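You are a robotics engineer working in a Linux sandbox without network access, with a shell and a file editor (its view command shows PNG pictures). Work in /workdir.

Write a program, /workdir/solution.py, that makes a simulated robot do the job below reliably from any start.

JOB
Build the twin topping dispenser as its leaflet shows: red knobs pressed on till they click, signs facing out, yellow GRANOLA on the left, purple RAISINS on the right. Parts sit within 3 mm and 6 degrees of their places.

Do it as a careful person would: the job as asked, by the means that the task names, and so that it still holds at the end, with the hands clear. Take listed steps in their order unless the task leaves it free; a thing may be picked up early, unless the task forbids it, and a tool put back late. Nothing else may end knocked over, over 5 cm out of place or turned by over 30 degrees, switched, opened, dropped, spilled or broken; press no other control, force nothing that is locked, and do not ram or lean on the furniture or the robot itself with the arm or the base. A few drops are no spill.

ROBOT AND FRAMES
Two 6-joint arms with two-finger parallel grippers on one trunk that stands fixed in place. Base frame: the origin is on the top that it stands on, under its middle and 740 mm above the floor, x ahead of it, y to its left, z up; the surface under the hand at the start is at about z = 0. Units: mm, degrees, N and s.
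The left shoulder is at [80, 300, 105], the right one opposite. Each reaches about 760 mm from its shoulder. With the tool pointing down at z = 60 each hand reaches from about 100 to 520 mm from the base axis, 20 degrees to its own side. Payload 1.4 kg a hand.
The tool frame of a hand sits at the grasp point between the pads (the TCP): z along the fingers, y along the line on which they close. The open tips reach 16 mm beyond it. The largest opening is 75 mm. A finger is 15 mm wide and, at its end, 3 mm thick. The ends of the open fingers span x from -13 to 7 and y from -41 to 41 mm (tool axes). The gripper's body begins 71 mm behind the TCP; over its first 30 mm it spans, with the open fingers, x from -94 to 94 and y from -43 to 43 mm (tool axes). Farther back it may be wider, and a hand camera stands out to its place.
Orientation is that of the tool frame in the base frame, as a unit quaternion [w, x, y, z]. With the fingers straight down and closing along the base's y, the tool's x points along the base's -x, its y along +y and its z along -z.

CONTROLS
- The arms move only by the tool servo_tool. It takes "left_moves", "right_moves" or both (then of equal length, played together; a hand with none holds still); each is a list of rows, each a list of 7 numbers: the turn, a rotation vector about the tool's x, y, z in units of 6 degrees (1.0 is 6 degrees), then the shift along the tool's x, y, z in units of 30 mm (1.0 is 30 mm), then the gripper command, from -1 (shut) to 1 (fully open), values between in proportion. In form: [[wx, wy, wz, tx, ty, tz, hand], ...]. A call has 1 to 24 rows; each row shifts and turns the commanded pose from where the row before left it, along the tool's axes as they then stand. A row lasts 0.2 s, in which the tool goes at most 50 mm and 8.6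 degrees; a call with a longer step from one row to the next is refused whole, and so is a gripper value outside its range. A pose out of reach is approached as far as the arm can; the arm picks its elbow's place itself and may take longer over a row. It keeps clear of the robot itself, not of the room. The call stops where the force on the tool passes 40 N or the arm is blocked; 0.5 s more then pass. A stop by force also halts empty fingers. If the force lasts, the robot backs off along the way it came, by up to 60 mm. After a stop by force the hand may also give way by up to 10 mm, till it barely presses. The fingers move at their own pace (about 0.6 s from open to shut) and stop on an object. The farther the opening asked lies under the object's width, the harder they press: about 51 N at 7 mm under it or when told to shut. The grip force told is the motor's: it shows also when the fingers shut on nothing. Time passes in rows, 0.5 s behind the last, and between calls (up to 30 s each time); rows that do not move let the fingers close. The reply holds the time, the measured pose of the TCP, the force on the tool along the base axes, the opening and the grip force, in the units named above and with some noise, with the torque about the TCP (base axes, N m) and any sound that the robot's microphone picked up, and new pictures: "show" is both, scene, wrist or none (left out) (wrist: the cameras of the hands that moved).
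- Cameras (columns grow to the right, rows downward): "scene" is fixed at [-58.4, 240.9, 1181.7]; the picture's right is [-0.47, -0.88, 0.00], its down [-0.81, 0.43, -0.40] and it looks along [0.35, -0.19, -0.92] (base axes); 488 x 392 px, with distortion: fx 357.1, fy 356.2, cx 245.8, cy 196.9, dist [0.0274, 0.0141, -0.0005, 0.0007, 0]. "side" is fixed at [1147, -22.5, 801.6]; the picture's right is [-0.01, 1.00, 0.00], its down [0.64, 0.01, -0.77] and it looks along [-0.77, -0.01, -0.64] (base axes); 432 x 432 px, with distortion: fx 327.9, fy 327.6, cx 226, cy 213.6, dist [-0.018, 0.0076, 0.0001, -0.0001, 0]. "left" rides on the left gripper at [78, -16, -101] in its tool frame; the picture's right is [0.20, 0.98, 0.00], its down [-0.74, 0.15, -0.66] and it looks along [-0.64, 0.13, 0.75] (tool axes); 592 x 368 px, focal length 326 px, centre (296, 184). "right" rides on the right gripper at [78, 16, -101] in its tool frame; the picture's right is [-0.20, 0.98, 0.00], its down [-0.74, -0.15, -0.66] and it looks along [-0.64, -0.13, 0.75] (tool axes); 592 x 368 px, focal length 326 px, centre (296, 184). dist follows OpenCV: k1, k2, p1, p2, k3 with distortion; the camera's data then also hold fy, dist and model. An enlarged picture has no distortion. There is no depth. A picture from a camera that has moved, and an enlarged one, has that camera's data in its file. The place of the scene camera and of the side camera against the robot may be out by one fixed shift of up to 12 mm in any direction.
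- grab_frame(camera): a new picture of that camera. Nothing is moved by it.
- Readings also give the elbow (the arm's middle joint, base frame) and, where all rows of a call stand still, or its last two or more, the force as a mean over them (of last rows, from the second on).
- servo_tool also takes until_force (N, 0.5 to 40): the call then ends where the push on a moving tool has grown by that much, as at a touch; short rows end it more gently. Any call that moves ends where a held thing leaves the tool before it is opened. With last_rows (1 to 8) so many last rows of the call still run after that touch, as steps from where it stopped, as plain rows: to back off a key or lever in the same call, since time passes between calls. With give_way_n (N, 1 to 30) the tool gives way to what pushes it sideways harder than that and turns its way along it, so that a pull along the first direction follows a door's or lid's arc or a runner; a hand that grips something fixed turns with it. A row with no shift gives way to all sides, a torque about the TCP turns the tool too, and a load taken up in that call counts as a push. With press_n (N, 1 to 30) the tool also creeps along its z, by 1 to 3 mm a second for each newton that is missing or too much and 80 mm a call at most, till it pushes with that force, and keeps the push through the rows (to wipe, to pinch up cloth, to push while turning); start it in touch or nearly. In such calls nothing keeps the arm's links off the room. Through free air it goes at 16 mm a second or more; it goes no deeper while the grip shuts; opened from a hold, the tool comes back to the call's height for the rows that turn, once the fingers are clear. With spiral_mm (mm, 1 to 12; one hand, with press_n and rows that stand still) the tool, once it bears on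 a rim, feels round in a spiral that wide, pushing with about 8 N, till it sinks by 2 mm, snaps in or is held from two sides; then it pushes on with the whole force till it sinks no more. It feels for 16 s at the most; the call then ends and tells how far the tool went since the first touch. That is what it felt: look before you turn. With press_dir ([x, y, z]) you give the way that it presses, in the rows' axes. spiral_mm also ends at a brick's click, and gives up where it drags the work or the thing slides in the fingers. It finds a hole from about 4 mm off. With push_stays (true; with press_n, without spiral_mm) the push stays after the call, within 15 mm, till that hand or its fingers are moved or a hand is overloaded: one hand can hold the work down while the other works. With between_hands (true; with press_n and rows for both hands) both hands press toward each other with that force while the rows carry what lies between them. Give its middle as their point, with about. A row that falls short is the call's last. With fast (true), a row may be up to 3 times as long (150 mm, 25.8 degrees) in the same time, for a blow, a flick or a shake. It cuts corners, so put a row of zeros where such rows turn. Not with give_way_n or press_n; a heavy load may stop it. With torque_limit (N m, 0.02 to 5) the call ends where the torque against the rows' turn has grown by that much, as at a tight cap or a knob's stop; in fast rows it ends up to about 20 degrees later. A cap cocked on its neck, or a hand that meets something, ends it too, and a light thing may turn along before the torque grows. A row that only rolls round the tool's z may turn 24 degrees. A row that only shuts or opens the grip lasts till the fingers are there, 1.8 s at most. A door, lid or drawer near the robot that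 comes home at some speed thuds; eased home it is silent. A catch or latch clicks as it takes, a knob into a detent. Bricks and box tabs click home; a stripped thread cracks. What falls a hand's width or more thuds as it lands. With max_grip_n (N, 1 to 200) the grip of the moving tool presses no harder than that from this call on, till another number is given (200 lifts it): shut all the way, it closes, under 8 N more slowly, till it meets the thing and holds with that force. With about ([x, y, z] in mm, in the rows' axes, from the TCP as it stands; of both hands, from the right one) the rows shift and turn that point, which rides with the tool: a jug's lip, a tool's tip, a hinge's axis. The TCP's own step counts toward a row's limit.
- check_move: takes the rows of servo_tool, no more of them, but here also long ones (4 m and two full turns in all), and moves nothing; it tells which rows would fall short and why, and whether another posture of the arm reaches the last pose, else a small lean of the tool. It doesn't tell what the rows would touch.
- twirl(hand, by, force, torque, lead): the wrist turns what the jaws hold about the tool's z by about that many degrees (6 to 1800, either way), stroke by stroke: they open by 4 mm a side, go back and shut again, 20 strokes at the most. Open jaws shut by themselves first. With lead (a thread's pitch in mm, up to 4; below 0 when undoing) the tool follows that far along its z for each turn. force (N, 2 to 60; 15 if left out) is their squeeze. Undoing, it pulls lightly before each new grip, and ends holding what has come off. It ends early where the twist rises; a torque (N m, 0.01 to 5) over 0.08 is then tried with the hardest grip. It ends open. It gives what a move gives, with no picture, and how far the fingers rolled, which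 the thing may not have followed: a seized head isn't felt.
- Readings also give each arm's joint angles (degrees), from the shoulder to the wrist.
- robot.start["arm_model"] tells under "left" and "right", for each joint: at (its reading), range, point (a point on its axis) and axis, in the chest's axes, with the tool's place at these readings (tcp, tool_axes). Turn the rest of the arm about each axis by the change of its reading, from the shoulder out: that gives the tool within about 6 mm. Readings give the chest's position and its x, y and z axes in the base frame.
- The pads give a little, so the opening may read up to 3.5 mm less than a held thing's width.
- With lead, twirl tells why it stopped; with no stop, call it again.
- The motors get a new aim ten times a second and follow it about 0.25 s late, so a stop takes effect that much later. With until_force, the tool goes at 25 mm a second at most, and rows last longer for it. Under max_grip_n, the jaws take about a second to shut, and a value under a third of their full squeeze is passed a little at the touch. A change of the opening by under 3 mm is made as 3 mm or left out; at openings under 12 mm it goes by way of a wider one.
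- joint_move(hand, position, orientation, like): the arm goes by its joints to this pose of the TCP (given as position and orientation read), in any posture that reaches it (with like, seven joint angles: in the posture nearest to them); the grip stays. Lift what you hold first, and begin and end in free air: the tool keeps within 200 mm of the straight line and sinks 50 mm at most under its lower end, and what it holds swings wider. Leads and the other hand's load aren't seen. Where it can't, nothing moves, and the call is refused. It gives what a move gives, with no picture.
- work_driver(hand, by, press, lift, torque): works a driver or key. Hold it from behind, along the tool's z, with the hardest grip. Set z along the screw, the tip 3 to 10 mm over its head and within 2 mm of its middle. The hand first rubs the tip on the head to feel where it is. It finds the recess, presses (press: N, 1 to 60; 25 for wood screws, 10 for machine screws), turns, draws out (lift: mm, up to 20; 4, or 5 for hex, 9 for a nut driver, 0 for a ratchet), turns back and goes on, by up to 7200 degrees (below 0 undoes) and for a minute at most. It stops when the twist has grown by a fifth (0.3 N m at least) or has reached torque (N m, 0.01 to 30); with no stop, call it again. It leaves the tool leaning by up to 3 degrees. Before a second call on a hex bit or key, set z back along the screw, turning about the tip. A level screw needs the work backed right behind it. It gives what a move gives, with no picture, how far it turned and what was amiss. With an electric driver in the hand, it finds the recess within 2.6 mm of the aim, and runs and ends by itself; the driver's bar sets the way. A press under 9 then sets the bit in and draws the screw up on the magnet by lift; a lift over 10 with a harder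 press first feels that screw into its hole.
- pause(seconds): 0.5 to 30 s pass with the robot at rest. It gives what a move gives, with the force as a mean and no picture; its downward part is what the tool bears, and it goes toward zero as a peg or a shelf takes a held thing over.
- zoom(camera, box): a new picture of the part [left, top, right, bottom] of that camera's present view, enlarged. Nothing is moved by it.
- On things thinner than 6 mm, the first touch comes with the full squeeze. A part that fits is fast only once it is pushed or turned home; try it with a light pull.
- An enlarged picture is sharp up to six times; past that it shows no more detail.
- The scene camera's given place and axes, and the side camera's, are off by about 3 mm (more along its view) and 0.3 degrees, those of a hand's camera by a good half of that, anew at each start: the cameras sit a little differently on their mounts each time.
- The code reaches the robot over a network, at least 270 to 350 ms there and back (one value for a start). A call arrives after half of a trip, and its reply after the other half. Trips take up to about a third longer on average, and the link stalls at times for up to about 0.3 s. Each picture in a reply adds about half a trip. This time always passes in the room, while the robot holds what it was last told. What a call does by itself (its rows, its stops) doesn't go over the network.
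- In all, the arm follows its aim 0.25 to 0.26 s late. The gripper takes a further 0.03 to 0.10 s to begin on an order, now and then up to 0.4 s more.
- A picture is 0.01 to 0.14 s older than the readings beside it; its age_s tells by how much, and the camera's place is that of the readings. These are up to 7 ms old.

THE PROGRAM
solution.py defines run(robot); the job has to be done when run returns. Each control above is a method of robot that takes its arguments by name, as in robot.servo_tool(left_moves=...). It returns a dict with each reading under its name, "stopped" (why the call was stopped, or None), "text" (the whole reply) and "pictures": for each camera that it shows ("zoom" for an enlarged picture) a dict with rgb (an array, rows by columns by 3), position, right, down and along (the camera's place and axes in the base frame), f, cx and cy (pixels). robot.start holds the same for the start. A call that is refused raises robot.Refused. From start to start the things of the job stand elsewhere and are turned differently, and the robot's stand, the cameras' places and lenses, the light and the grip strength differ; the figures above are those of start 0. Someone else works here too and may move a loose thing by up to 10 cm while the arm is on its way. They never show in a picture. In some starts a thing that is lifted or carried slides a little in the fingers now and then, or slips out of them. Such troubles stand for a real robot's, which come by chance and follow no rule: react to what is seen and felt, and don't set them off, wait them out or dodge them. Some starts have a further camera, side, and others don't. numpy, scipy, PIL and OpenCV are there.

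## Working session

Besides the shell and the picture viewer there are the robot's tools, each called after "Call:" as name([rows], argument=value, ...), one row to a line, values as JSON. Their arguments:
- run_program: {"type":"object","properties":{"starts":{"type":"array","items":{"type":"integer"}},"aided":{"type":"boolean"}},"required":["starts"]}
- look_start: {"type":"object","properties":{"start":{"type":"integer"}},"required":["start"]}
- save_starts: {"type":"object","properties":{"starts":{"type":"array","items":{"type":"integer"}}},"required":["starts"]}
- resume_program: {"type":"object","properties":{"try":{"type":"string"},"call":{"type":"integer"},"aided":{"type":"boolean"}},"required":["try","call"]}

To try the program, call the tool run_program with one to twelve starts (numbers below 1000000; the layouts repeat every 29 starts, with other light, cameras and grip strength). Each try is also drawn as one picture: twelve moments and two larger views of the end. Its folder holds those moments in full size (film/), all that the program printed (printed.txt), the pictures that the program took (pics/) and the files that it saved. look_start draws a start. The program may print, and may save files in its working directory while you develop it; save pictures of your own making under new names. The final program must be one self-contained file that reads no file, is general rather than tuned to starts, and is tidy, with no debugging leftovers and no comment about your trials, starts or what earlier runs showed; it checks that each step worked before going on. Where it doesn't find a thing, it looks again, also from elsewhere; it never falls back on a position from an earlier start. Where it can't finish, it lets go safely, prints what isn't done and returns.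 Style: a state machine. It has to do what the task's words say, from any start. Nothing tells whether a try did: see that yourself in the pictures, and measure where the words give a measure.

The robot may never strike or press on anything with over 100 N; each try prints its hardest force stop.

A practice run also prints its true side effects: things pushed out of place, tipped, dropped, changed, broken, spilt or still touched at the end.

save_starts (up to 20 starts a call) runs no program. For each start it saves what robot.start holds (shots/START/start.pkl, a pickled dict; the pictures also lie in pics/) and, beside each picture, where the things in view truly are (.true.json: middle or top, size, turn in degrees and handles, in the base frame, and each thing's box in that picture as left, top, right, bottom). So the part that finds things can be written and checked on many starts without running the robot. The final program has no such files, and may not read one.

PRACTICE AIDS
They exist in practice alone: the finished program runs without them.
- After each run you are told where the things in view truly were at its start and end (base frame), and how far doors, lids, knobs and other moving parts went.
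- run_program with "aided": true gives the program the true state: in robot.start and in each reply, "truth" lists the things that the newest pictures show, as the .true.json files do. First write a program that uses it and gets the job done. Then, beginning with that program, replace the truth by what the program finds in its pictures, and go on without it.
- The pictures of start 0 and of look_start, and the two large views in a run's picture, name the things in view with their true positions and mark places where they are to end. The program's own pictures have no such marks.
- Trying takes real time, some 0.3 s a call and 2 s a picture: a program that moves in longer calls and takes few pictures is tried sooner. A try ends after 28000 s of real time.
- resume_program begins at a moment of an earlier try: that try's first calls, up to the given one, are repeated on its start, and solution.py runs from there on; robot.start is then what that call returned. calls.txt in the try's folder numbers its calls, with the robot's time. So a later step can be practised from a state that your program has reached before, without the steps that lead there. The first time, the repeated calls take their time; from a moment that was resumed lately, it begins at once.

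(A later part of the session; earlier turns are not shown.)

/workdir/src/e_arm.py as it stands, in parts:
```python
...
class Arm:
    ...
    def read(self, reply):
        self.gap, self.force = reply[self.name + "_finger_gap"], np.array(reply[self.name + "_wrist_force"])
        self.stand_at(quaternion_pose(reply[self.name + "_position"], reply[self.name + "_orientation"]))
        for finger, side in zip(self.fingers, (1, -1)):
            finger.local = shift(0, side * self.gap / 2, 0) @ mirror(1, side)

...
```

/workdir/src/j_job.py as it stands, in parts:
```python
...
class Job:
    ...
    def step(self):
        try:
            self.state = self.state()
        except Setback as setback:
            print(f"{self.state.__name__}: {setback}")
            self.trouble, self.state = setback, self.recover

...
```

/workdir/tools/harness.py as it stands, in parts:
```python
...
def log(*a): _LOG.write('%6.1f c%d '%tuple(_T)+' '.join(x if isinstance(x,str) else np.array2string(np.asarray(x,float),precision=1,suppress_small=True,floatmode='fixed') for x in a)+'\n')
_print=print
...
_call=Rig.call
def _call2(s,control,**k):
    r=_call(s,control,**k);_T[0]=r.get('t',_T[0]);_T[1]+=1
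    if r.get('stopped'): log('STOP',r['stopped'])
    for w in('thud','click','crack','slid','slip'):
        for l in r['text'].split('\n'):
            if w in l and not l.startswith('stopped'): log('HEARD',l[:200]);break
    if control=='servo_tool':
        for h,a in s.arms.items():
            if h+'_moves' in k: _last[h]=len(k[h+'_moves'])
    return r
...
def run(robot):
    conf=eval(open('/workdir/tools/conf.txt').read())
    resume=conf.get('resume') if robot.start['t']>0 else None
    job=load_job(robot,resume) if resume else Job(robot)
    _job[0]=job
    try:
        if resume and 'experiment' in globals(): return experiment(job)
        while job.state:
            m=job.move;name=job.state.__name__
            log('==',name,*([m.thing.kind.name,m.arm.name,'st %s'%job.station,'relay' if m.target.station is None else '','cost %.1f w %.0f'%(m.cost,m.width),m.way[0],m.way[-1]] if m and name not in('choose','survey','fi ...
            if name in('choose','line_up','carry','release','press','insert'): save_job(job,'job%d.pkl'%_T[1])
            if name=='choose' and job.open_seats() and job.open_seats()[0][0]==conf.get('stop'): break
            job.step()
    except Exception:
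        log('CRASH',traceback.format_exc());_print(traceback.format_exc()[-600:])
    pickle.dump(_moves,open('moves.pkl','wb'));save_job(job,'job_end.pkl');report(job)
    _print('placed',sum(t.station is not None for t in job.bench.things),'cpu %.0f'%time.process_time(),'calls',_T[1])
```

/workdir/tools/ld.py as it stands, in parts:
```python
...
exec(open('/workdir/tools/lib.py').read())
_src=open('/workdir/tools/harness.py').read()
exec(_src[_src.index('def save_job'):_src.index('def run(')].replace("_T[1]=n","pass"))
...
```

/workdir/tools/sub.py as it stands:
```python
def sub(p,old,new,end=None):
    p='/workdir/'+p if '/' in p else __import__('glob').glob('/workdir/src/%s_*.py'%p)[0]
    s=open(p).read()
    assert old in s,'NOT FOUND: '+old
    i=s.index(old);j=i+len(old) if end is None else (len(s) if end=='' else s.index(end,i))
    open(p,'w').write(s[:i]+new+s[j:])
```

```bash
cd /workdir && cat src/h_plan.py
```

```text
# ---------------------------------------------------------------- room, routes and holds

ROOMY = 45.0
CLUTTER_HEIGHT = 170.0
STAND_OFF = 28.0
LIFT = np.array(downward((20, 10, 5)), float)
VIA_POSTURES = np.array([(-10, 85, 60), (-15, 68, 55), (-25, 55, 45), (10, 55, 55), (-45, 92, 75)], float)


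def ball_gaps(balls, others):
    """For each ball, the gap to the nearest of the other balls."""
    a, b = balls[..., :3], others[..., :3]
    square = (a ** 2).sum(-1)[..., None] - 2 * a @ np.swapaxes(b, -1, -2) + (b ** 2).sum(-1)[..., None, :]
    return (np.sqrt(np.maximum(square, 0)) - others[..., None, :, 3]).min(-1) - balls[..., 3]


def thing_gaps(balls, things):
    """For each ball, the gap to the nearest of the things, up to ROOMY."""
    rows = balls.reshape(-1, 4)
    gap, size = np.full(len(rows), ROOMY), (rows[:, :3] ** 2).sum(1)
    for thing in things:
        middle = thing.middle
        near = np.flatnonzero(size - 2 * rows[:, :3] @ middle + middle @ middle < (thing.shape.radius + ROOMY + rows[:, 3]) ** 2)
        if len(near):
            distance = thing.shape.distance(apply(inv(thing.pose), rows[near, :3]))
            gap[near] = np.minimum(gap[near], distance - rows[near, 3])
    return gap.reshape(balls.shape[:-1])


def skin_balls(shape):
    return np.c_[shape.skin, np.zeros(len(shape.skin))]


def backward(tools, out=Z):
    """The direction in which an open hand comes away from a hold."""
    return unit(out - tools[..., :3, 2])


def lifted(q, via, share):
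    """Postures with the shoulder, elbow and wrist bent by a share toward those of a via."""
    return q + share * np.isin(range(6), (1, 2, 3)) * (np.r_[0, via, 0, 0] - q)


def spare(width, letting_go=False):
    """The opening with which a hand comes to or leaves a thing of this width."""
    return np.clip(width + (9 if letting_go else 18), NARROWEST, WIDEST)


class Bench:
    """What stands on the table, and how much room that leaves to the arms."""

    def __init__(self, rig):
        self.rig, self.kinds, self.things = rig, make_kinds(), []
        self.random = np.random.default_rng(0)
        self.taboo, self.chart, self.lost, self.busy = [], None, [], np.zeros((0, 3))

    def all(self, name):
        return [t for t in self.things if t.kind.name == name]

    @property
    def stand(self):
        return self.all("stand")[0]

    def map_clutter(self, view):
        """Whatever the view shows besides bare table, the things and the robot may be up to CLUTTER_HEIGHT high."""
        known = np.uint8(view.sight < 9999)
        own = np.zeros_like(known)
        for thing in self.things:
            outline = view.project(apply(thing.pose, thing.shape.hull))[0]
            cv2.fillConvexPoly(own, cv2.convexHull(outline.round().astype(np.int32)), 1)
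        own = cv2.dilate(own, np.ones((13, 13)))
        known = cv2.dilate(known, np.ones((21, 21))) | own
        levels = cv2.GaussianBlur(view.levels(), (0, 0), 1.0)
        slope = np.hypot(cv2.Sobel(levels, -1, 1, 0), cv2.Sobel(levels, -1, 0, 1)).max(2) / 8
        marks, _ = ndimage.label((slope > max(2.2, 7 * view.grain())) & (known == 0))
        busy = cv2.dilate(np.uint8((np.bincount(marks.ravel()) > 25)[marks] & (marks > 0)), np.ones((7, 7)))
        areas, _ = ndimage.label((busy | known) == 0)
        rim = cv2.dilate(own, np.ones((5, 5))) > own
        touching = np.bincount(areas[rim], minlength=areas.max() + 1) > 20
        blobs, _ = ndimage.label(~(touching[areas] & (areas > 0)) & (known == 0))
        hugging = np.bincount(blobs[rim], minlength=blobs.max() + 1)
        free = np.uint8((np.bincount(blobs.ravel()) < 300 + 14 * hugging)[blobs] | (blobs == 0))
        self.chart = view.project, view.f, cv2.distanceTransform(np.pad(free[1:-1, 1:-1], 1), cv2.DIST_L2, 3)

    def clutter_gaps(self, balls):
        """For each ball, how far it is at least from things that aren't known."""
        aside = 130 - np.hypot(balls[..., 0] - 60, np.abs(balls[..., 1]) - 300)
        if self.chart:
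            project, f, distances = self.chart
            pixels, depth = project(balls[..., :3])
            u, v = np.moveaxis(np.clip(pixels, 0, np.array(distances.shape[::-1]) - 1).astype(int), -1, 0)
            aside = np.maximum(aside, distances[v, u] * depth / f)
        return np.maximum(aside, balls[..., 2] - CLUTTER_HEIGHT) - balls[..., 3]

    def body_gaps(self, arm, balls):
        """For each posture, the gap between the arm and the rest of the robot, leaving out the other arm."""
        hand, links = balls[..., :-LINK_COUNT:2, :], balls[..., -LINK_COUNT:, :]
        return np.min([ball_gaps(hand, KEEP_OUT).min(-1), ball_gaps(hand, links[..., :len(LINK_BALLS[1]), :]).min(-1) + 3,
                       ball_gaps(links, MAST).min(-1) + 10], axis=0)

    def room(self, arm, q):
        """For each posture, the least gap around the arm and its load as things now stand."""
        balls = arm.balls(q, arm.opening if arm.load is None else arm.gap)
        other = self.rig.arms[OTHER[arm.name]]
        if arm.load is not None:
            balls = np.concatenate([carry(arm.frames(q)[..., 6, :, :] @ arm.load.local, skin_balls(arm.load.shape)), balls], -2)
        gaps = np.minimum(thing_gaps(balls, [t for t in self.things if t is not arm.load]), balls[..., 2] - balls[..., 3])
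        gaps = np.minimum(gaps, np.maximum(self.clutter_gaps(balls) + 15, 12))
        neighbour = ball_gaps(balls[..., ::2, :], other.balls(other.q, other.gap)[::2]).min(-1) - 15
        return np.min([gaps.min(-1), self.body_gaps(arm, balls), neighbour], axis=0)

    def shortfall(self, arm, corners, ends, margin):
        """By how much a way misses the margin, which may shrink toward the ends to the room that is there."""
        q = np.vstack([corners[0], paced(arm, corners, 20)])
        if leeway(q).min() < min(leeway(q[[0, -1]]).min(), 2) - 0.5:
            return np.inf
        way = np.cumsum(np.r_[0, np.linalg.norm(np.diff(arm.reading_at(q)[:, :3, 3], axis=0), axis=1)])
        need = np.minimum(np.minimum(ends[0] + margin / 200 * way, ends[1] + margin / 200 * (way[-1] - way)) - 2, margin)
        return (need - self.room(arm, q)).max()

    def escape(self, arm, start, room):
        """Grow a tree of small steps out of a tight spot till the way up is free."""
        nodes, parents, needs, tried = [start], [0], [min(room - 1.5, 14)], np.zeros(1)
        for _ in range(60):
            q = np.array(nodes)
            above = lifted(q, VIA_POSTURES[2], 1)
            worth = np.linalg.norm(q - above, axis=1) - 2 * np.array(needs) + 6 * tried + self.random.normal(0, 2, len(q))
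            chosen = np.argsort(worth)[:8]
            k = chosen[0]
            if self.shortfall(arm, [q[k], above[k]], (needs[k] + 2, ROOMY), 14) <= 0:
                corners = [above[k]]
                while k:
                    corners.append(q[k])
                    k = parents[k]
                return corners[::-1]
            tried[chosen] += 1
            source = np.repeat(chosen, 10)
            step = self.random.normal(0, (1.6, 1.6, 2, 3.5, 3.5, 5), (len(source), 6)) + 2 * unit(above - q)[source]
            rooms = self.room(arm, q[source] + np.multiply.outer((0.5, 1), step))
            good = np.flatnonzero((rooms.min(0) > np.array(needs)[source]) & (leeway(q[source] + step) > 1.5))
            nodes += list(q[source[good]] + step[good])
            parents += list(source[good])
            needs += [min(max(needs[source[i]], rooms[1, i] - 5), 14) for i in good]
            tried = np.pad(tried, (0, len(good)))
        raise Setback(f"the {arm.name} arm finds no free way")

    def route(self, arm, goal, start=None):
        """Corners in joint space that lead the arm to the goal with room to spare."""
        start = arm.goal if start is None else start
        ends = self.room(arm, np.array([start, goal]))
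        routes = [[start, goal]]
        for via, a, b in itertools.product(VIA_POSTURES, (0, 0.3, 0.6, 1), (0, 0.3, 0.6, 1)):
            routes += [[start, *(lifted(q, via, share) for q, share in ((start, a), (goal, b)) if share), goal]] * bool(a + b)
        routes.sort(key=lambda corners: np.linalg.norm(np.diff(corners, axis=0), axis=1).sum())
        for corners in routes:
            if self.shortfall(arm, corners, ends, 26) <= 0:
                return corners[1:]
        up, down = self.escape(arm, start, ends[0]), self.escape(arm, goal, ends[1])
        if self.shortfall(arm, [up[-1], down[-1]], (ROOMY, ROOMY), 10) > 0:
            raise Setback(f"the {arm.name} arm finds no free way")
        return up + down[::-1] + [goal]

    def viewpoints(self, arm, point, near, far):
        """Postures from which the arm's camera has the point in its picture beyond the fingers, and its places."""
        q = self.random.uniform((-120, -60, 30, -20, -75, -110), (120, 75, 160, 88, 75, 110), (12000, 6))
        cameras = arm.frames(q)[:, 6] @ arm.camera.local
        eyes = cameras[:, :3, 3].copy()
        along, distance = unit(point - eyes), np.linalg.norm(point - eyes, axis=1)
        right = unit(cross(cameras[:, :3, 1], along))
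        cameras[:, :3, :3] = np.stack([right, cross(along, right), along], -1)
        aims = np.array([turn(X, -15) @ turn(Y, a) for a in (-22, -11, 0, 11, 22)])
        q = arm.solve(cameras @ aims[np.arange(len(q)) % len(aims)] @ inv(arm.camera.local))
        good = (leeway(q) > 6) & (distance > near) & (distance < far) & (along[:, 2] < -0.05) & (eyes[:, 2] > 70)
        return q[good], eyes[good]

    def exposure(self, eye, points, balls, but):
        """How many of the points neither the things nor the balls hide from an eye."""
        points = points[~shadowed(eye, points, balls)]
        for thing in self.things:
            if thing is not but and len(points) and shadowed(eye, points, np.r_[thing.middle, thing.shape.radius][None]).any():
                points = points[~thing.shape.hides(*(apply(inv(thing.pose), p) for p in (eye, points)))]
        return len(points)

    def seat(self, kind, station):
        """Where a part belongs, following the part that it sits on."""
        place = self.stand.pose @ shift(STATIONS[station], 0, 0)
        for base in self.all(kind.base):
            if base.station == station:
                own = base.kind.twin(base.pose, place @ base.kind.seat) @ inv(base.kind.seat)
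                at = apply(own, kind.seat[:3, 3])
                if base.kind.name != "wheel":
                    place = place @ turn(Z, yaw_of(inv(place) @ own))
                return moved(place @ kind.seat, at - apply(place, kind.seat[:3, 3]))
        return place @ kind.seat

    def free_spots(self, thing, count=7):
        """Spots on the table, far apart, with room for the thing and a hand."""
        grid = np.array([(x, y, 25, 0) for x in range(100, 561, 20) for y in range(-640, 641, 20)], float)
        others = [t for t in self.things if t is not thing]
        size = 0.8 * thing.shape.radius + norm(thing.shape.middle[:2])
        gap = np.min([thing_gaps(grid + (0, 0, 0, size), others), ball_gaps(grid, FURNITURE) - size - 25,
                      self.clutter_gaps(grid) - size - 10], axis=0)
        spots = []
        worth = np.where(gap > min(12, gap.max() - 1), gap, -999)
        worth -= np.maximum(200 - np.linalg.norm(grid[:, None, :2] - self.busy[:, :2], axis=2).min(1, initial=999), 0)
        while len(spots) < count and worth.max() > -500:
            middle = 1 if len(spots) < 4 else 0.1
            spots.append(grid[np.argmax(worth - middle * 0.25 * np.abs(grid[:, 1]) - 0.1 * np.abs(grid[:, 0] - 300)), :2])
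            worth[np.linalg.norm(grid[:, :2] - spots[-1], axis=1) < 90] = -999
        return spots


class Site:
    """A place where a thing may be taken or left. For each arm and hold it tells the cost, and the twin pose of the
    thing and the way that suit best."""

    def __init__(self, bench, thing, holds, pose=None, station=None, ways=None):
        kind = thing.kind
        self.bench, self.thing, self.station = bench, thing, station
        self.others = [t for t in bench.things if t is not thing]
        self.pose = pose if station is None else bench.seat(kind, station)
        self.own_ways = ways is None and station is not None
        self.ways = ways = kind.ways if self.own_ways else LIFT if ways is None else ways
        if station is not None:
            ways = ways @ bench.stand.pose[:3, :3].T
        self.out = unit(ways[0, -3] - ways[0, -2])
        self.lenience = 3.0 * (np.arange(len(holds)) == 0) * thing.carried
        poses, widths, costs = (np.array(c) for c in zip(*holds))
        twin, way, hold = np.indices((len(kind.symmetry), len(ways), len(holds))).reshape(3, -1)
        tools = self.pose @ kind.symmetry[twin] @ poses[hold]
        extra = 0.5 * costs[hold] + np.array([self.way_cost(w) for w in ways])[way]
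        total = np.array([self.rate(arm, tools, widths[hold], ways[way], hold, extra) for arm in bench.rig.arms.values()])
        total = total.reshape(2, -1, len(holds))
        self.cost, best = total.min(1), total.argmin(1)
        self.twin, self.way = kind.symmetry[best // len(ways)], best % len(ways)

    def way_cost(self, way):
        """A high release costs a little; the load has to pass the loose things and start in free air."""
        if not self.own_ways:
            return 0.0
        balls = carry(np.array([moved(self.pose, o) for o in np.linspace(way[0], way[1], 5)]), skin_balls(self.thing.shape))
        loose = [t for t in self.others if t.parent is None and t is not self.bench.stand]
        gap = min(thing_gaps(balls, loose).min(), thing_gaps(balls[0], self.others).min() + 4,
                  ball_gaps(balls, FURNITURE).min())
        return 0.08 * way[-1, 2] + 0.25 * norm(way[-1, :2]) + (max(15 - gap, 0) / 8) ** 2 if gap > 4 else np.inf

    def rate(self, arm, tools, widths, ways, holds, extra):
        bench, held = self.bench, moved(tools, ways[:, -1])
        index = np.flatnonzero((tools[:, 2, 2] < 0.3) & np.isfinite(extra))
        index = index[leeway(arm.solve(held[index])) > 2]
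        away, offsets = backward(tools[index], self.out), ways[index]
        stops = [moved(held[index], d * away) for d in (0, 12, STAND_OFF)] \
            + [moved(tools[index], offset) for offset in (offsets[:, 0], offsets[:, :2].mean(1), offsets[:, 1])]
        q = arm.solve(np.stack(stops, 1))
        least = leeway(q).min(1)
        sight = apply(inv(arm.mount), (self.pose[:3, 3] - tools[index, :3, 3])[:, None] @ tools[index, :3, :3])[:, 0]
        cost = extra[index] + (np.maximum(16 - least, 0) / 9) ** 2 + (q[:, 0, 5] / 130) ** 2 + (q[:, 0, 4] / 110) ** 2 \
            + 2 * ramp(np.abs(sight[:, 1]) / sight[:, 2].clip(1), 0.4, 0.8) ** 2
        for failed in (posture for who, posture in bench.taboo if who is arm):
            cost += 6 * np.exp(-((q - failed) ** 2).sum(-1).min(1) / 15 ** 2)
        opening = spare(widths[index], self.station is not None)
        keep = least > 2
        for part in (slice(0, 1), slice(1, None)):
            if part.start:
                keep &= best_few(np.where(keep, cost, np.inf), holds[index], 6)
            index, q, cost, opening = index[keep], q[keep], cost[keep], opening[keep]
            balls = arm.balls(q[:, part], np.broadcast_to(opening[:, None], q[:, part].shape[:2]))
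            slack = np.minimum(balls[..., 3], 12) / 2
            gap = (thing_gaps(balls, self.others) - slack).min((1, 2), initial=99)
            gap = np.minimum(gap, bench.body_gaps(arm, balls).min(1) - 3)
            floor = (balls[..., 2] - balls[..., 3] - slack).min((1, 2), initial=99)
            own = balls[:, :3 - part.start, :-LINK_COUNT]
            local = apply(inv(self.pose), own[..., :3] - ways[index, -1, None, None])
            fits = (self.thing.shape.distance(local) - own[..., 3]).min((1, 2), initial=99) > 0.7
            cost += 0.7 * (np.maximum(8 - gap, 0) / 5) ** 2 + 4 * ramp(-bench.clutter_gaps(balls).min((1, 2), initial=99), -8, 30)
            lenience = self.lenience[holds[index]]
            keep = (gap + lenience > 0.5) & (floor + lenience > 1) & (fits | (lenience > 0))
        total = np.full(len(tools), np.inf)
        total[index[keep]] = cost[keep]
        return total


def best_few(cost, groups, count):
    """Which costs are among the lowest few of their group."""
    order = np.lexsort((cost, groups))
    rank = np.arange(len(order)) - np.searchsorted(groups[order], groups[order])
    return (rank < count)[np.argsort(order)]


class Move:
    """One arm takes a thing with one hold at one site and leaves it at another."""

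    def __init__(self, cost, source, target, side, number, holds):
        self.cost, self.thing, self.target = cost, target.thing, target
        self.arm = list(target.bench.rig.arms.values())[side]
        self.hold, self.width = holds[number][:2]
        self.twin = target.twin[side, number]
        self.way = target.ways[target.way[side, number]]
        if source is not None:
            self.hold, self.twin = source.twin[side, number] @ self.hold, self.twin @ inv(source.twin[side, number])


RELAY_COST = 4.0


def plan_push(bench, thing, short):
    """The move in which a hand pushes a pan home by its tab."""
    holds, start = pushes((0, thing.shape.lower[1], 14), 8), -short - 6
    way = np.array([(0, start, 20), (0, start, 0), (0, start / 2, 0), (0, 0, 0)])
    site = Site(bench, thing, holds, station=thing.station, ways=way[None])
    return Move(site.cost.min(), None, site, *np.unravel_index(site.cost.argmin(), site.cost.shape), holds)


def plan_move(bench, thing, station, carrier=None, width=None, patience=6.0):
    """The first move that brings the thing to its seat, by way of the table if it has to be taken anew.
    With no station, the move that puts it on a free spot."""
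    holds = thing.kind.holds if carrier is None else [(inv(thing.local), width, 0.0)]
    source = Site(bench, thing, holds, thing.pose) if carrier is None else None
    taking = source.cost if source else np.array([[0 if arm is carrier else np.inf] for arm in bench.rig.arms.values()])

    def best_move(target, rest):
        total = taking + target.cost[:, :len(taking.T)] + rest
        return Move(total.min(), source, target, *np.unravel_index(total.argmin(), total.shape), holds)

    def spots():
        return [Site(bench, thing, holds, flat(x, y, yaw) @ rest) for x, y in bench.free_spots(thing)
                for rest in thing.kind.perches for period in [thing.kind.period(rest)]
                for yaw in np.arange(0, period - 1, 45 if period > 180 else 30)]

    if station is None:
        return min((best_move(site, 0) for site in spots()), key=lambda move: move.cost)
    seat = Site(bench, thing, holds, station=station)
    direct = best_move(seat, 0)
    penalty = RELAY_COST * (1 + thing.relays)
    if direct.cost < patience + penalty - RELAY_COST or np.isinf(taking).all():
        return direct
    if carrier is not None:
        holds = holds + thing.kind.holds
        seat = Site(bench, thing, holds, station=station)
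    relays = spots()
    costs = np.array([site.cost.ravel() for site in relays])
    rest = (costs + seat.cost.ravel()).min(1) + penalty
    hops = np.array([(costs + row).min(1) for row in costs]) + penalty
    for _ in range(2):
        rest = np.minimum(rest, (hops + rest).min(1))
    return min([direct] + [best_move(site, value) for site, value in zip(relays, rest)], key=lambda move: move.cost)


def plan_clearing(bench, plan, cost, thing, station):
    """A move that takes away the loose part which makes a plan cost so much, or None."""
    bench.busy = np.array([thing.middle, apply(bench.seat(thing.kind, station), thing.shape.middle)])
    options = []
    for blocker in [t for t in bench.things if t is not thing and t.parent is None and t.kind.holds and t.relays < 3]:
        if np.linalg.norm(bench.busy - blocker.middle, axis=1).min() < 150 + blocker.shape.radius:
            things, bench.things = bench.things, [t for t in bench.things if t is not blocker]
            eased, bench.things = plan().cost, things
            if eased + 2 * RELAY_COST < cost:
                move = plan_move(bench, blocker, None)
                options.append((eased + move.cost + 2 * RELAY_COST, move))
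    total, move = min(options, key=lambda pair: pair[0], default=(np.inf, None))
    return move if total < cost else None
```

```bash
cd /workdir && cat > /tmp/e.py <<'EOF'
exec(open('/workdir/tools/sub.py').read())
sub('tools/harness.py',"""def _call2(s,control,**k):
    r=_call""","""class TimeUp(BaseException): pass
_lim=[1800.,time.time(),None]
def _call2(s,control,**k):
    if _lim[2] is None: _lim[2]=_T[0] if _T[0] else s.robot.start['t']
    if _T[0]-_lim[2]>_lim[0] or time.time()-_lim[1]>1.6*_lim[0]+200: raise TimeUp()
    r=_call""")
sub('tools/harness.py',"""    _job[0]=job
    try:""","""    _job[0]=job;_lim[0]=conf.get('tmax',1800)
    try:""")
sub('tools/harness.py',"""            job.step()
    except Exception:""","""            job.step()
            if time.time()-_lim[1]>1.6*_lim[0]+200: raise TimeUp()
    except TimeUp:
        log('TIMEUP');_print('TIMEUP')
    except Exception:""")
EOF
python /tmp/e.py; cat tools/sub.py; cat tools/ld.py tools/lk.py tools/tl.sh tools/lib.py; ls runs; head -c 3000 runs/018_start5/log.txt >/dev/null; head -700 runs/018_start5/log.txt > /tmp/018_5.log; ls runs/018_start5 | wc -l
```

```text
def sub(p,old,new,end=None):
    p='/workdir/'+p if '/' in p else __import__('glob').glob('/workdir/src/%s_*.py'%p)[0]
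    s=open(p).read()
    assert old in s,'NOT FOUND: '+old
    i=s.index(old);j=i+len(old) if end is None else (len(s) if end=='' else s.index(end,i))
    open(p,'w').write(s[:i]+new+s[j:])
# offline: exec it; load(path) gives a job from a pickle with current sources
exec(open('/workdir/tools/lib.py').read())
_src=open('/workdir/tools/harness.py').read()
exec(_src[_src.index('def save_job'):_src.index('def run(')].replace("_T[1]=n","pass"))
import io
class R:
    class Refused(Exception): pass
def load(path):
    class U(pickle.Unpickler): pass
    sys.modules.setdefault('solution',sys.modules['__main__'])
    return load_job(R(),path)
def log(*a): print(*a)
def load_look(run,n):
    job=load(f'/workdir/runs/{run}/look{int(n):03d}.pkl');data,suspect=job.looked
    views=[View(dict(rgb=cv2.imdecode(j,1),f=f,cx=c[0],cy=c[1]),job.rig.cameras[name],job.rig.blockers(name)) for name,j,f,c in data]
    return job,views,suspect
# montage of looks (re-fitted with current sources): lk.py rundir cols scale n[:view[:x,y,w,h]] ...   (n with suffix b = before the fit, r = raw)
exec(open('/workdir/tools/ld.py').read())
d,cols,sc=sys.argv[1],int(sys.argv[2]),float(sys.argv[3]);ims=[]
for a in sys.argv[4:]:
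    n,*rest=a.split(':');job,views,sus=load_look(d,n.rstrip('br'))
    if n[-1] not in 'br':
        L=sus.local if sus else None;fit,ch=job.sight.study(views,sus);print(end="" if ch is None else "CHANGE %s "%twist(ch))
        if sus: print(n,sus.kind.name,twist(inv(L)@sus.local),fit.seen[sus],round(fit.support[sus],2))
    for k,v in enumerate(views):
        if rest and str(k) not in rest[0]: continue
        im=draw(v,job.bench.things if n[-1]!='r' else [],job.sight.hiders(),scale=sc,gain=1.3,gap=6)
        if len(rest)>1: x,y,w,h=(int(float(t)*sc) for t in rest[1].split(','));im=im[y:y+h,x:x+w].copy()
        cv2.putText(im,n,(3,14),0,.5,(255,255,255),1);ims.append(im)
mont(ims,'/workdir/v/a.png',cols)
#!/bin/bash
# tl.sh run [lines] : tail of each log of a run number
for d in /workdir/runs/$1*; do echo "--- $(basename $d)"; grep -v " END " $d/log.txt | tail -${2:-8} | cut -c1-${3:-140} | sed 's/  */ /g'; done
# offline lib: exec it.  Loads the src modules plus helpers.
import glob,pickle,time,json,sys,os
for _f in sorted(glob.glob('/workdir/src/[a-y]_*.py')): exec(compile(open(_f).read(),_f,'exec'))
exec(open('/workdir/tools/dev.py').read())
sys.path.insert(0,'/workdir/tools');from mont import mont
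np.set_printoptions(precision=2,suppress=True,linewidth=170)
TR=pickle.load(open('/workdir/tools/truth.pkl','rb'))
def start_of(s): return pickle.load(open(f'/workdir/shots/{s}/start.pkl','rb'))
003_start0
004_start0
005_start0
006_start0
007_start0
007_start13
007_start23
007_start25
008_start0
008_start13
008_start17
008_start25
008_start3
008_start8
009_start0
009_start13
009_start3
010_start0
010_start13
011_start0
011_start1
012_start0
012_start2
013_start0
013_start4
014_start0
015_start0
015_start3
015_start5
015_start6
015_start7
016_start3
017_start0
017_start3
017_start5
017_start6
017_start7
018_start0
018_start3
018_start5
018_start6
018_start7
4868
```

```bash
cd /workdir && grep -v '   mv' runs/018_start0/log.txt | cut -c1-170 | sed -n 14,140p
```

```text
 106.4 c36 == choose cpu 17
 106.4 c38 == approach pan left st 0  cost 0.9 w 27 [120.0 -30.0  18.0] [0.0 0.0 0.5] cpu 18
 112.4 c40   look1 le 0.1s d [-0.0 -0.0  0.0 -0.1 -0.0 -0.0] *59/0.61 
 115.1 c42   look2 le 0.2s d [-0.0  0.0 -0.1 -0.1  0.0 -0.0] *104/0.51 
 115.1 c42 == grasp pan left st 0  cost 0.9 w 27 [120.0 -30.0  18.0] [0.0 0.0 0.5] cpu 18
 123.8 c48   look3 le 0.1s d [-0.5  0.0  0.2 -0.3 -0.3  0.1] *46/0.60 
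 123.8 c48 == carry pan left st 0  cost 0.9 w 27 [120.0 -30.0  18.0] [0.0 0.0 0.5] cpu 19
 144.8 c55   look4 le 0.2s d [-0.1  0.2  0.0 -0.1 -0.0 -0.1] *46/0.58 sta 215/0.58
 148.3 c56 == line_up pan left st 0  cost 0.7 w 27 [120.0 -30.0  18.0] [0.0 0.0 0.5] cpu 20
 149.4 c60   look5 le+ri+si 0.5s d [ 0.0 -0.4  0.4 -0.4  0.3 -0.1] *176/0.53 sta 1230/0.53
 149.4 c60   miss [120.0 -30.0  18.0] [ 2.0 -3.7  0.7]
 149.4 c60 == line_up pan left st 0  cost 0.7 w 27 [120.0 -30.0  18.0] [0.0 0.0 0.5] cpu 20
 155.7 c64   look6 le+si+ri 0.5s d [-0.2 -0.1 -0.2  0.4 -0.4 -0.2] *184/0.65 sta 1408/0.53
 155.7 c64   miss [ 0.0 -3.0 18.0] [ 1.7 -1.2  0.6]
 155.7 c64 == line_up pan left st 0  cost 0.7 w 27 [120.0 -30.0  18.0] [0.0 0.0 0.5] cpu 21
 160.2 c69   look7 le+si+ri 0.5s d [-0.9  0.2 -0.2  0.2 -0.3 -1.3] *219/0.44 sta 1340/0.51
 160.2 c69   miss [ 0.0 -3.0 10.0] [ 1.4 -0.3  1.0]
 165.6 c75   look8 le+si+ri 0.4s d [-0.0  0.1 -0.2  0.2 -0.1 -0.1] *218/0.46 sta 1336/0.51
 165.6 c75   miss [ 0.0 -3.0 10.0] [ 0.9 -0.6  0.4]
 170.8 c81   look9 le+si+ri 0.4s d [ 0.0 -0.1 -0.4  0.6 -0.1 -0.0] *219/0.53 sta 1342/0.50
 170.8 c81   miss [ 0.0 -3.0 10.0] [ 2.2 -0.1  0.5]
 173.9 c85   look10 le+si+ri 0.4s d [ 0.1 -0.1 -0.1  0.2  0.1  0.1] *218/0.47 sta 1341/0.51
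 173.9 c85   miss [ 0.0 -3.0 10.0] [0.5 0.8 0.3]
 173.9 c85 == insert pan left st 0  cost 0.7 w 27 [120.0 -30.0  18.0] [0.0 0.0 0.5] cpu 23
 178.7 c87   miss [ 0.0 -3.0  0.5] [5.1 7.2 1.7]
 178.7 c90   look11 le+si+ri 0.4s d [ 0.1 -0.3  0.3 -0.3  0.0  0.2] *184/0.61 sta 1320/0.51
 178.7 c90   miss [ 0.0 -3.0  0.5] [5.1 8.0 2.3]
 182.0 c91 == line_up pan left st 0  cost 0.7 w 27 [120.0 -30.0  18.0] [0.0 0.0 0.5] cpu 23
 185.2 c97   look12 le+si+ri 0.4s d [-0.1  0.1 -0.1  0.1 -0.1 -0.2] *221/0.41 sta 1344/0.51
 185.2 c97   miss [ 0.0 -3.0 10.0] [0.8 0.6 0.3]
 190.3 c103   look13 le+si+ri 0.4s d [-0.1  0.3  0.1 -0.1 -0.1 -0.0] *219/0.43 sta 1340/0.52
 190.3 c103   miss [ 0.0 -3.0 10.0] [ 1.2 -0.5  0.6]
 195.5 c109   look14 le+si+ri 0.4s d [-0.1  0.0  0.1 -0.0 -0.0 -0.0] *216/0.46 sta 1341/0.52
 195.5 c109   miss [ 0.0 -3.0 10.0] [ 1.5 -0.7  0.3]
 198.4 c113   look15 le+si+ri 0.4s d [-0.0 -0.0 -0.2  0.2 -0.1 -0.0] *219/0.46 sta 1348/0.51 rac 36/0.36
 198.4 c113   miss [ 0.0 -3.0 10.0] [ 0.3 -0.2  0.4]
 198.4 c113 == insert pan left st 0  cost 0.7 w 27 [120.0 -30.0  18.0] [0.0 0.0 0.5] cpu 25
 203.1 c115   miss [ 0.0 -3.0  0.5] [4.5 6.6 1.4]
 203.1 c118   look16 le+si+ri 0.4s d [ 0.2 -0.4  0.4 -0.3  0.2  0.3] *181/0.61 sta 1323/0.51
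 203.1 c118   miss [ 0.0 -3.0  0.5] [4.8 8.0 2.1]
 206.5 c119 == line_up pan left st 0  cost 0.7 w 27 [120.0 -30.0  18.0] [0.0 0.0 0.5] cpu 26
 209.6 c125   look17 le+si+ri 0.4s d [-0.2  0.3  0.1 -0.2 -0.1 -0.2] *219/0.41 sta 1338/0.51
 209.6 c125   miss [ 1.1 -2.4 10.0] [ 0.4 -0.8  0.4]
 209.6 c125 == insert pan left st 0  cost 0.7 w 27 [120.0 -30.0  18.0] [0.0 0.0 0.5] cpu 26
 214.2 c127   miss [ 1.1 -2.4  0.5] [6.9 7.2 1.5]
 214.2 c130   look18 le+si+ri 0.4s d [ 0.2 -0.3  0.2 -0.0  0.1  0.2] *182/0.62 sta 1347/0.52
 214.2 c130   miss [ 1.1 -2.4  0.5] [7.4 8.1 2.1]
 217.6 c131 == line_up pan left st 0  cost 0.7 w 27 [120.0 -30.0  18.0] [0.0 0.0 0.5] cpu 27
 220.8 c137   look19 le+si+ri 0.4s d [-0.1  0.3 -0.1 -0.0 -0.0 -0.2] *218/0.42 sta 1345/0.52
 220.8 c137   miss [-1.1 -3.6 10.0] [ 1.2 -0.6  0.7]
 226.0 c143   look20 le+si+ri 0.4s d [ 0.0  0.1 -0.1  0.1 -0.0  0.0] *218/0.48 sta 1333/0.53
 226.0 c143   miss [-1.1 -3.6 10.0] [ 1.7 -1.0  0.3]
 231.1 c149   look21 le+si+ri 0.4s d [ 0.1 -0.1 -0.1  0.1  0.1 -0.0] *218/0.50 sta 1342/0.53
 231.1 c149   miss [-1.1 -3.6 10.0] [ 1.9 -1.0  0.4]
 236.3 c155   look22 le+si+ri 0.4s d [-0.0  0.1  0.0 -0.1 -0.0  0.0] *217/0.46 sta 1338/0.52
 236.3 c155   miss [-1.1 -3.6 10.0] [ 1.0 -0.6  0.4]
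 241.4 c161   look23 le+si+ri 0.4s d [-0.0 -0.1 -0.1  0.1 -0.1 -0.0] *214/0.45 sta 1342/0.52
 241.4 c161   miss [-1.1 -3.6 10.0] [ 1.2 -1.0  0.3]
 246.7 c167   look24 le+si+ri 0.4s d [ 0.0  0.1  0.1 -0.1 -0.0  0.0] *213/0.47 sta 1342/0.53
 246.7 c167   miss [-1.1 -3.6 10.0] [ 1.6 -0.8  0.6]
 246.7 c167 PRINT line_up: the pan doesn't come into line
 246.7 c167 == recover pan left st 0  cost 0.7 w 27 [120.0 -30.0  18.0] [0.0 0.0 0.5] cpu 29
 252.6 c169 == survey cpu 29
 275.6 c183 == carry pan left st 0  cost 0.7 w 27 [120.0 -30.0  18.0] [0.0 0.0 0.5] cpu 34
 304.5 c189   CHANGE [ 4.4  0.9 -0.2 -0.2  0.8  3.2]
 304.5 c189   look25 le 0.2s d [ 0.1  0.0  0.1 -0.1 -0.0  0.0] *46/0.42 sta 198/0.56
 304.5 c191   CHANGE [-9.1 -0.4 -0.1  0.2 -2.1 -9.2]
 304.5 c191   look26 le+si+ri 0.4s d [-0.1 -0.0  0.2 -0.3 -0.0 -0.1] *234/0.34 sta 989/0.52
 309.6 c192 == line_up pan left st 0  cost 1.6 w 27 [120.0 -30.0  18.0] [0.0 0.0 0.5] cpu 36
 312.1 c196   look27 le+ri+si 0.4s d [ 1.1 -0.2  0.0 -0.0  0.2  1.1] *264/0.27 sta 1071/0.52
 312.1 c196   miss [120.0 -30.0  18.0] [ 1.5 -1.0  0.6]
 312.1 c196 == line_up pan left st 0  cost 1.6 w 27 [120.0 -30.0  18.0] [0.0 0.0 0.5] cpu 36
 318.1 c200   CHANGE [ 6.9 -0.1  1.0 -0.6  2.0  5.5]
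 318.1 c200   look28 le+si+ri 0.4s d [ 0.4  0.0 -0.3  0.3  0.1  0.4] *193/0.39 sta 1372/0.56
 318.1 c200   miss [ 0.0 -3.0 18.0] [0.5 6.8 7.0]
 322.4 c204   look29 le+si+ri 0.4s d [-0.0  0.0 -0.0 -0.0 -0.2 -0.1] *209/0.56 sta 1374/0.47
 322.4 c204   miss [ 0.0 -3.0 18.0] [ 1.8 -1.2  0.5]
 322.4 c204 == line_up pan left st 0  cost 1.6 w 27 [120.0 -30.0  18.0] [0.0 0.0 0.5] cpu 37
 327.9 c210   look30 le+si+ri 0.4s d [ 0.2 -0.1 -0.2  0.2 -0.3  0.3] *214/0.67 sta 1266/0.48
 327.9 c210   miss [ 0.0 -3.0 10.0] [0.9 0.1 0.2]
 332.0 c215   look31 le+ri+si 0.4s d [ 0.0 -0.0  0.0 -0.1 -0.2  0.1] *214/0.68 sta 1269/0.49
 332.0 c215   miss [ 0.0 -3.0 10.0] [ 0.8 -0.4  0.1]
 335.0 c219   look32 le+ri+si 0.4s d [-0.0  0.0  0.0 -0.0 -0.2  0.0] *214/0.67 sta 1272/0.49
 335.0 c219   miss [ 0.0 -3.0 10.0] [ 0.1 -0.4  0.2]
 335.0 c219 == insert pan left st 0  cost 1.6 w 27 [120.0 -30.0  18.0] [0.0 0.0 0.5] cpu 39
 339.6 c221   miss [ 0.0 -3.0  0.5] [5.0 7.0 1.4]
 339.6 c224   look33 le+ri+si 0.4s d [ 0.1 -0.0  0.1 -0.1  0.0  0.1] *214/0.60 sta 1251/0.48
 339.6 c224   miss [ 0.0 -3.0  0.5] [5.2 7.7 1.7]
 343.0 c225 == line_up pan left st 0  cost 1.6 w 27 [120.0 -30.0  18.0] [0.0 0.0 0.5] cpu 39
 346.1 c231   look34 le+ri+si 0.4s d [-0.0  0.0  0.1 -0.1 -0.1 -0.0] *213/0.67 sta 1271/0.49
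 346.1 c231   miss [ 0.0 -3.0 10.0] [ 0.7 -0.3  0.3]
 351.3 c237   look35 le+ri+si 0.4s d [ 0.0 -0.0  0.1 -0.1 -0.0  0.1] *213/0.66 sta 1270/0.49
 351.3 c237   miss [ 0.0 -3.0 10.0] [ 1.6 -0.3  0.6]
 355.4 c242   look36 le+ri+si 0.4s d [-0.0  0.0  0.1 -0.1 -0.1 -0.0] *214/0.65 sta 1269/0.49
 355.4 c242   miss [ 0.0 -3.0 10.0] [ 1.0 -0.4  0.5]
 360.4 c248   look37 le+ri+si 0.4s d [-0.0 -0.0  0.1 -0.0 -0.1 -0.0] *214/0.67 sta 1271/0.49
 360.4 c248   miss [ 0.0 -3.0 10.0] [ 0.7 -0.3  0.2]
 360.4 c248 == insert pan left st 0  cost 1.6 w 27 [120.0 -30.0  18.0] [0.0 0.0 0.5] cpu 41
 365.1 c250   miss [ 0.0 -3.0  0.5] [4.7 7.0 1.5]
 365.1 c253   look38 le+ri+si 0.4s d [ 0.1  0.0  0.0 -0.0  0.2  0.2] *213/0.62 sta 1242/0.49
 365.1 c253   miss [ 0.0 -3.0  0.5] [5.2 7.8 1.8]
 368.6 c254 == line_up pan left st 0  cost 1.6 w 27 [120.0 -30.0  18.0] [0.0 0.0 0.5] cpu 42
 371.6 c260   look39 le+ri+si 0.4s d [ 0.0 -0.0  0.0  0.0 -0.1 -0.0] *214/0.67 sta 1279/0.49
 371.6 c260   miss [ 1.1 -2.4 10.0] [ 0.3 -0.4  0.3]
 371.6 c260 == insert pan left st 0  cost 1.6 w 27 [120.0 -30.0  18.0] [0.0 0.0 0.5] cpu 42
 376.2 c262   miss [ 1.1 -2.4  0.5] [4.5 6.4 1.3]
 376.2 c265   look40 le+ri+si 0.4s d [ 0.3  0.0  0.0 -0.0  0.1  0.3] *212/0.62 sta 1255/0.49
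 376.2 c265   miss [ 1.1 -2.4  0.5] [4.9 7.8 1.7]
 379.7 c266 == line_up pan left st 0  cost 1.6 w 27 [120.0 -30.0  18.0] [0.0 0.0 0.5] cpu 42
 383.0 c272   look41 le+ri+si 0.4s d [ 0.0  0.0 -0.0  0.0 -0.0  0.0] *211/0.65 sta 1271/0.50
 383.0 c272   miss [-1.1 -3.6 10.0] [ 1.6 -0.5  0.4]
 387.9 c278   look42 le+ri+si 0.4s d [ 0.0 -0.0  0.0 -0.0 -0.0  0.0] *212/0.68 sta 1271/0.49
 387.9 c278   miss [-1.1 -3.6 10.0] [ 0.3 -0.2  0.3]
 387.9 c278 == insert pan left st 0  cost 1.6 w 27 [120.0 -30.0  18.0] [0.0 0.0 0.5] cpu 43
 392.4 c280   miss [-1.1 -3.6  0.5] [4.1 4.1 1.2]
 392.4 c283   look43 le+ri+si 0.3s d [ 1.5  0.0 -0.0  0.0  0.6  1.7] *192/0.62 sta 1199/0.49
 392.4 c283   miss [-1.1 -3.6  0.5] [5.2 6.3 2.8]
 395.9 c284 == line_up pan left st 0  cost 1.6 w 27 [120.0 -30.0  18.0] [0.0 0.0 0.5] cpu 44
 399.0 c290   look44 le+ri+si 0.3s d [ 0.1 -0.0 -0.0  0.0 -0.0  0.1] *205/0.66 sta 1281/0.49
 399.0 c290   miss [-1.1 -1.9 10.0] [ 0.8 -0.3  0.2]
 404.0 c296   look45 le+ri+si 0.3s d [ 0.0 -0.0  0.0 -0.0  0.0  0.0] *204/0.65 sta 1279/0.48 rac 36/0.36
 404.0 c296   miss [-1.1 -1.9 10.0] [ 0.2 -0.3  0.2]
 404.0 c296 == insert pan left st 0  cost 1.6 w 27 [120.0 -30.0  18.0] [0.0 0.0 0.5] cpu 44
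 408.5 c298   miss [-1.1 -1.9  0.5] [3.3 3.6 0.8]
 408.5 c301   look46 le+ri+si 0.4s d [ 1.5 -0.0  0.0 -0.0  0.5  1.8] *194/0.61 sta 1205/0.49
 408.5 c301   miss [-1.1 -1.9  0.5] [4.3 6.5 2.5]
 412.1 c302 == line_up pan left st 0  cost 1.6 w 27 [120.0 -30.0  18.0] [0.0 0.0 0.5] cpu 45
```

```bash
cd /workdir && grep -v '   mv' runs/018_start5/log.txt | cut -c1-150 | sed -n 14,100p | grep -n "shove\|PRINT\|look" | head -50; python tools/lk.py 018_start0 2 1.3 11:012 7:12
```

```text
3: 116.5 c42   look1 ri 0.1s d [ 0.0 -0.0  0.0 -0.0 -0.0  0.0] *0/0.00 hop 274/0.30
5: 116.5 c44   look2 ri+sc+si 0.2s d [ 0.0  0.0  0.0 -0.1 -0.1 -0.0] *316/0.36 hop 283/0.31
8: 128.2 c48   look3 le 0.1s d [-0.0 -0.0  0.0 -0.2 -0.0 -0.0] *62/0.52 
9: 130.8 c50   look4 le 0.1s d [ 0.0 -0.0 -0.2 -0.1 -0.1 -0.0] *132/0.59 
11: 139.8 c57   look5 le 0.1s d [ 0.5 -1.3 -0.5  0.1 -0.2 -0.7] *140/0.70 
13: 145.5 c61   look6 le 0.1s d [ 0.2 -0.3 -0.1  0.1  0.1 -0.1] *140/0.56 
15: 150.3 c65   look7 le 0.1s d [ 0.0  0.1  0.1 -0.1 -0.1  0.3] *139/0.56 
16: 156.5 c70   look8 le 0.2s d [-0.0 -0.0  0.6 -0.5 -0.2 -0.0] *122/0.60 
19: 165.0 c75   look9 le 0.1s d [-0.0 -0.0 -0.1  0.0  0.3 -0.0] *111/0.41 
20: 167.7 c77   look10 le 0.1s d [ 0.0  0.0  0.1  0.1 -0.1 -0.0] *103/0.42 
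22: 176.8 c84   look11 le 0.1s d [-0.2  0.6  0.0 -0.3  1.0  0.2] *47/0.50 
24: 194.6 c90   look12 le 0.2s d [ 0.5 -0.1 -0.0  0.1  0.6  0.0] *47/0.53 sta 306/0.56
26: 201.6 c95   look13 le+ri+sc 0.4s d [-0.2 -0.3  0.1 -0.2 -1.0  0.3] *299/0.47 lea 31/0.09 sta 1017/0.48
29: 207.8 c99   look14 le+ri+sc 0.4s d [-0.2  0.2 -0.1  0.2 -0.4 -0.2] *240/0.60 sta 1329/0.48
32: 213.2 c105   look15 le+ri+sc 0.3s d [ 0.1 -0.4 -0.2  0.4 -0.1  0.2] *235/0.63 sta 1237/0.48
36: 217.5 c110   look16 le+ri+sc 0.4s d [ 0.1 -0.2 -0.1  0.1 -0.1  0.2] *243/0.63 sta 1217/0.48
39: 223.9 c117   look17 le+ri+sc 0.4s d [-0.1  0.1 -0.1  0.0 -0.3 -0.1] *276/0.52 sta 1235/0.50
41: 227.9 c122   look18 le+ri+sc 0.4s d [ 0.1  0.0 -0.1  0.1 -0.0  0.2] *236/0.62 sta 1241/0.51
45: 232.2 c127   look19 le+ri+sc 0.3s d [ 0.9  0.1 -0.1  0.1  0.3  1.1] *276/0.54 sta 1197/0.49
48: 238.6 c134   look20 le+ri+sc 0.4s d [ 0.3 -0.1 -0.1  0.1  0.0  0.2] *224/0.67 sta 1236/0.51
50: 241.5 c138   look21 le+ri+sc 0.4s d [ 0.0 -0.0 -0.1  0.1 -0.0  0.0] *218/0.67 sta 1234/0.49
52: 246.5 c144   look22 le+ri+sc 0.4s d [ 0.0  0.0 -0.1  0.0  0.1 -0.0] *218/0.66 sta 1236/0.49
56: 250.9 c149   look23 le+ri+sc 0.4s d [ 0.6 -0.0 -0.0 -0.0  0.2  0.6] *236/0.64 sta 1217/0.50
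59: 257.3 c156   look24 le+ri+sc 0.4s d [ 0.1 -0.0 -0.0  0.0  0.0  0.2] *223/0.67 sta 1233/0.51
63: 261.8 c161   look25 le+ri+sc 0.4s d [ 1.5 -0.0  0.0 -0.0  0.5  1.8] *218/0.68 sta 1195/0.51
66: 268.4 c168   look26 le+ri+sc 0.4s d [ 0.2 -0.0 -0.0  0.0  0.0  0.2] *213/0.63 sta 1249/0.49
70: 272.8 c173   look27 le+ri+sc 0.4s d [ 1.4  0.2  0.2 -0.2  0.5  1.8] *227/0.43 sta 1169/0.49
73: 279.3 c180   look28 le+ri+sc 0.4s d [ 1.0 -0.0 -0.1  0.0  0.4  1.0] *248/0.51 sta 1234/0.50
75: 284.6 c186   look29 le+ri+sc 0.4s d [ 0.3 -0.1  0.1 -0.1  0.0  0.2] *212/0.68 sta 1248/0.49
77: 289.6 c192   look30 le+ri+sc 0.4s d [-0.0  0.0  0.0 -0.0 -0.1 -0.0] *205/0.71 sta 1271/0.50
79: 294.9 c198   look31 le+ri+sc 0.4s d [ 0.0 -0.0 -0.1  0.1  0.1 -0.0] *203/0.70 sta 1256/0.49
83: 299.2 c203   look32 le+ri+sc 0.4s d [ 0.2 -0.1  0.0 -0.0  0.1  0.2] *203/0.67 sta 1221/0.48
86: 303.6 c208   look33 le+ri+sc 0.4s d [-0.1  0.1  0.0 -0.0 -0.1 -0.1] *244/0.53 sta 1253/0.50
11 pan [ 0.1  -0.26  0.33 -0.26  0.05  0.2 ] 184 0.61
7 pan [-0.94  0.21 -0.18  0.17 -0.26 -1.27] 219 0.44
```

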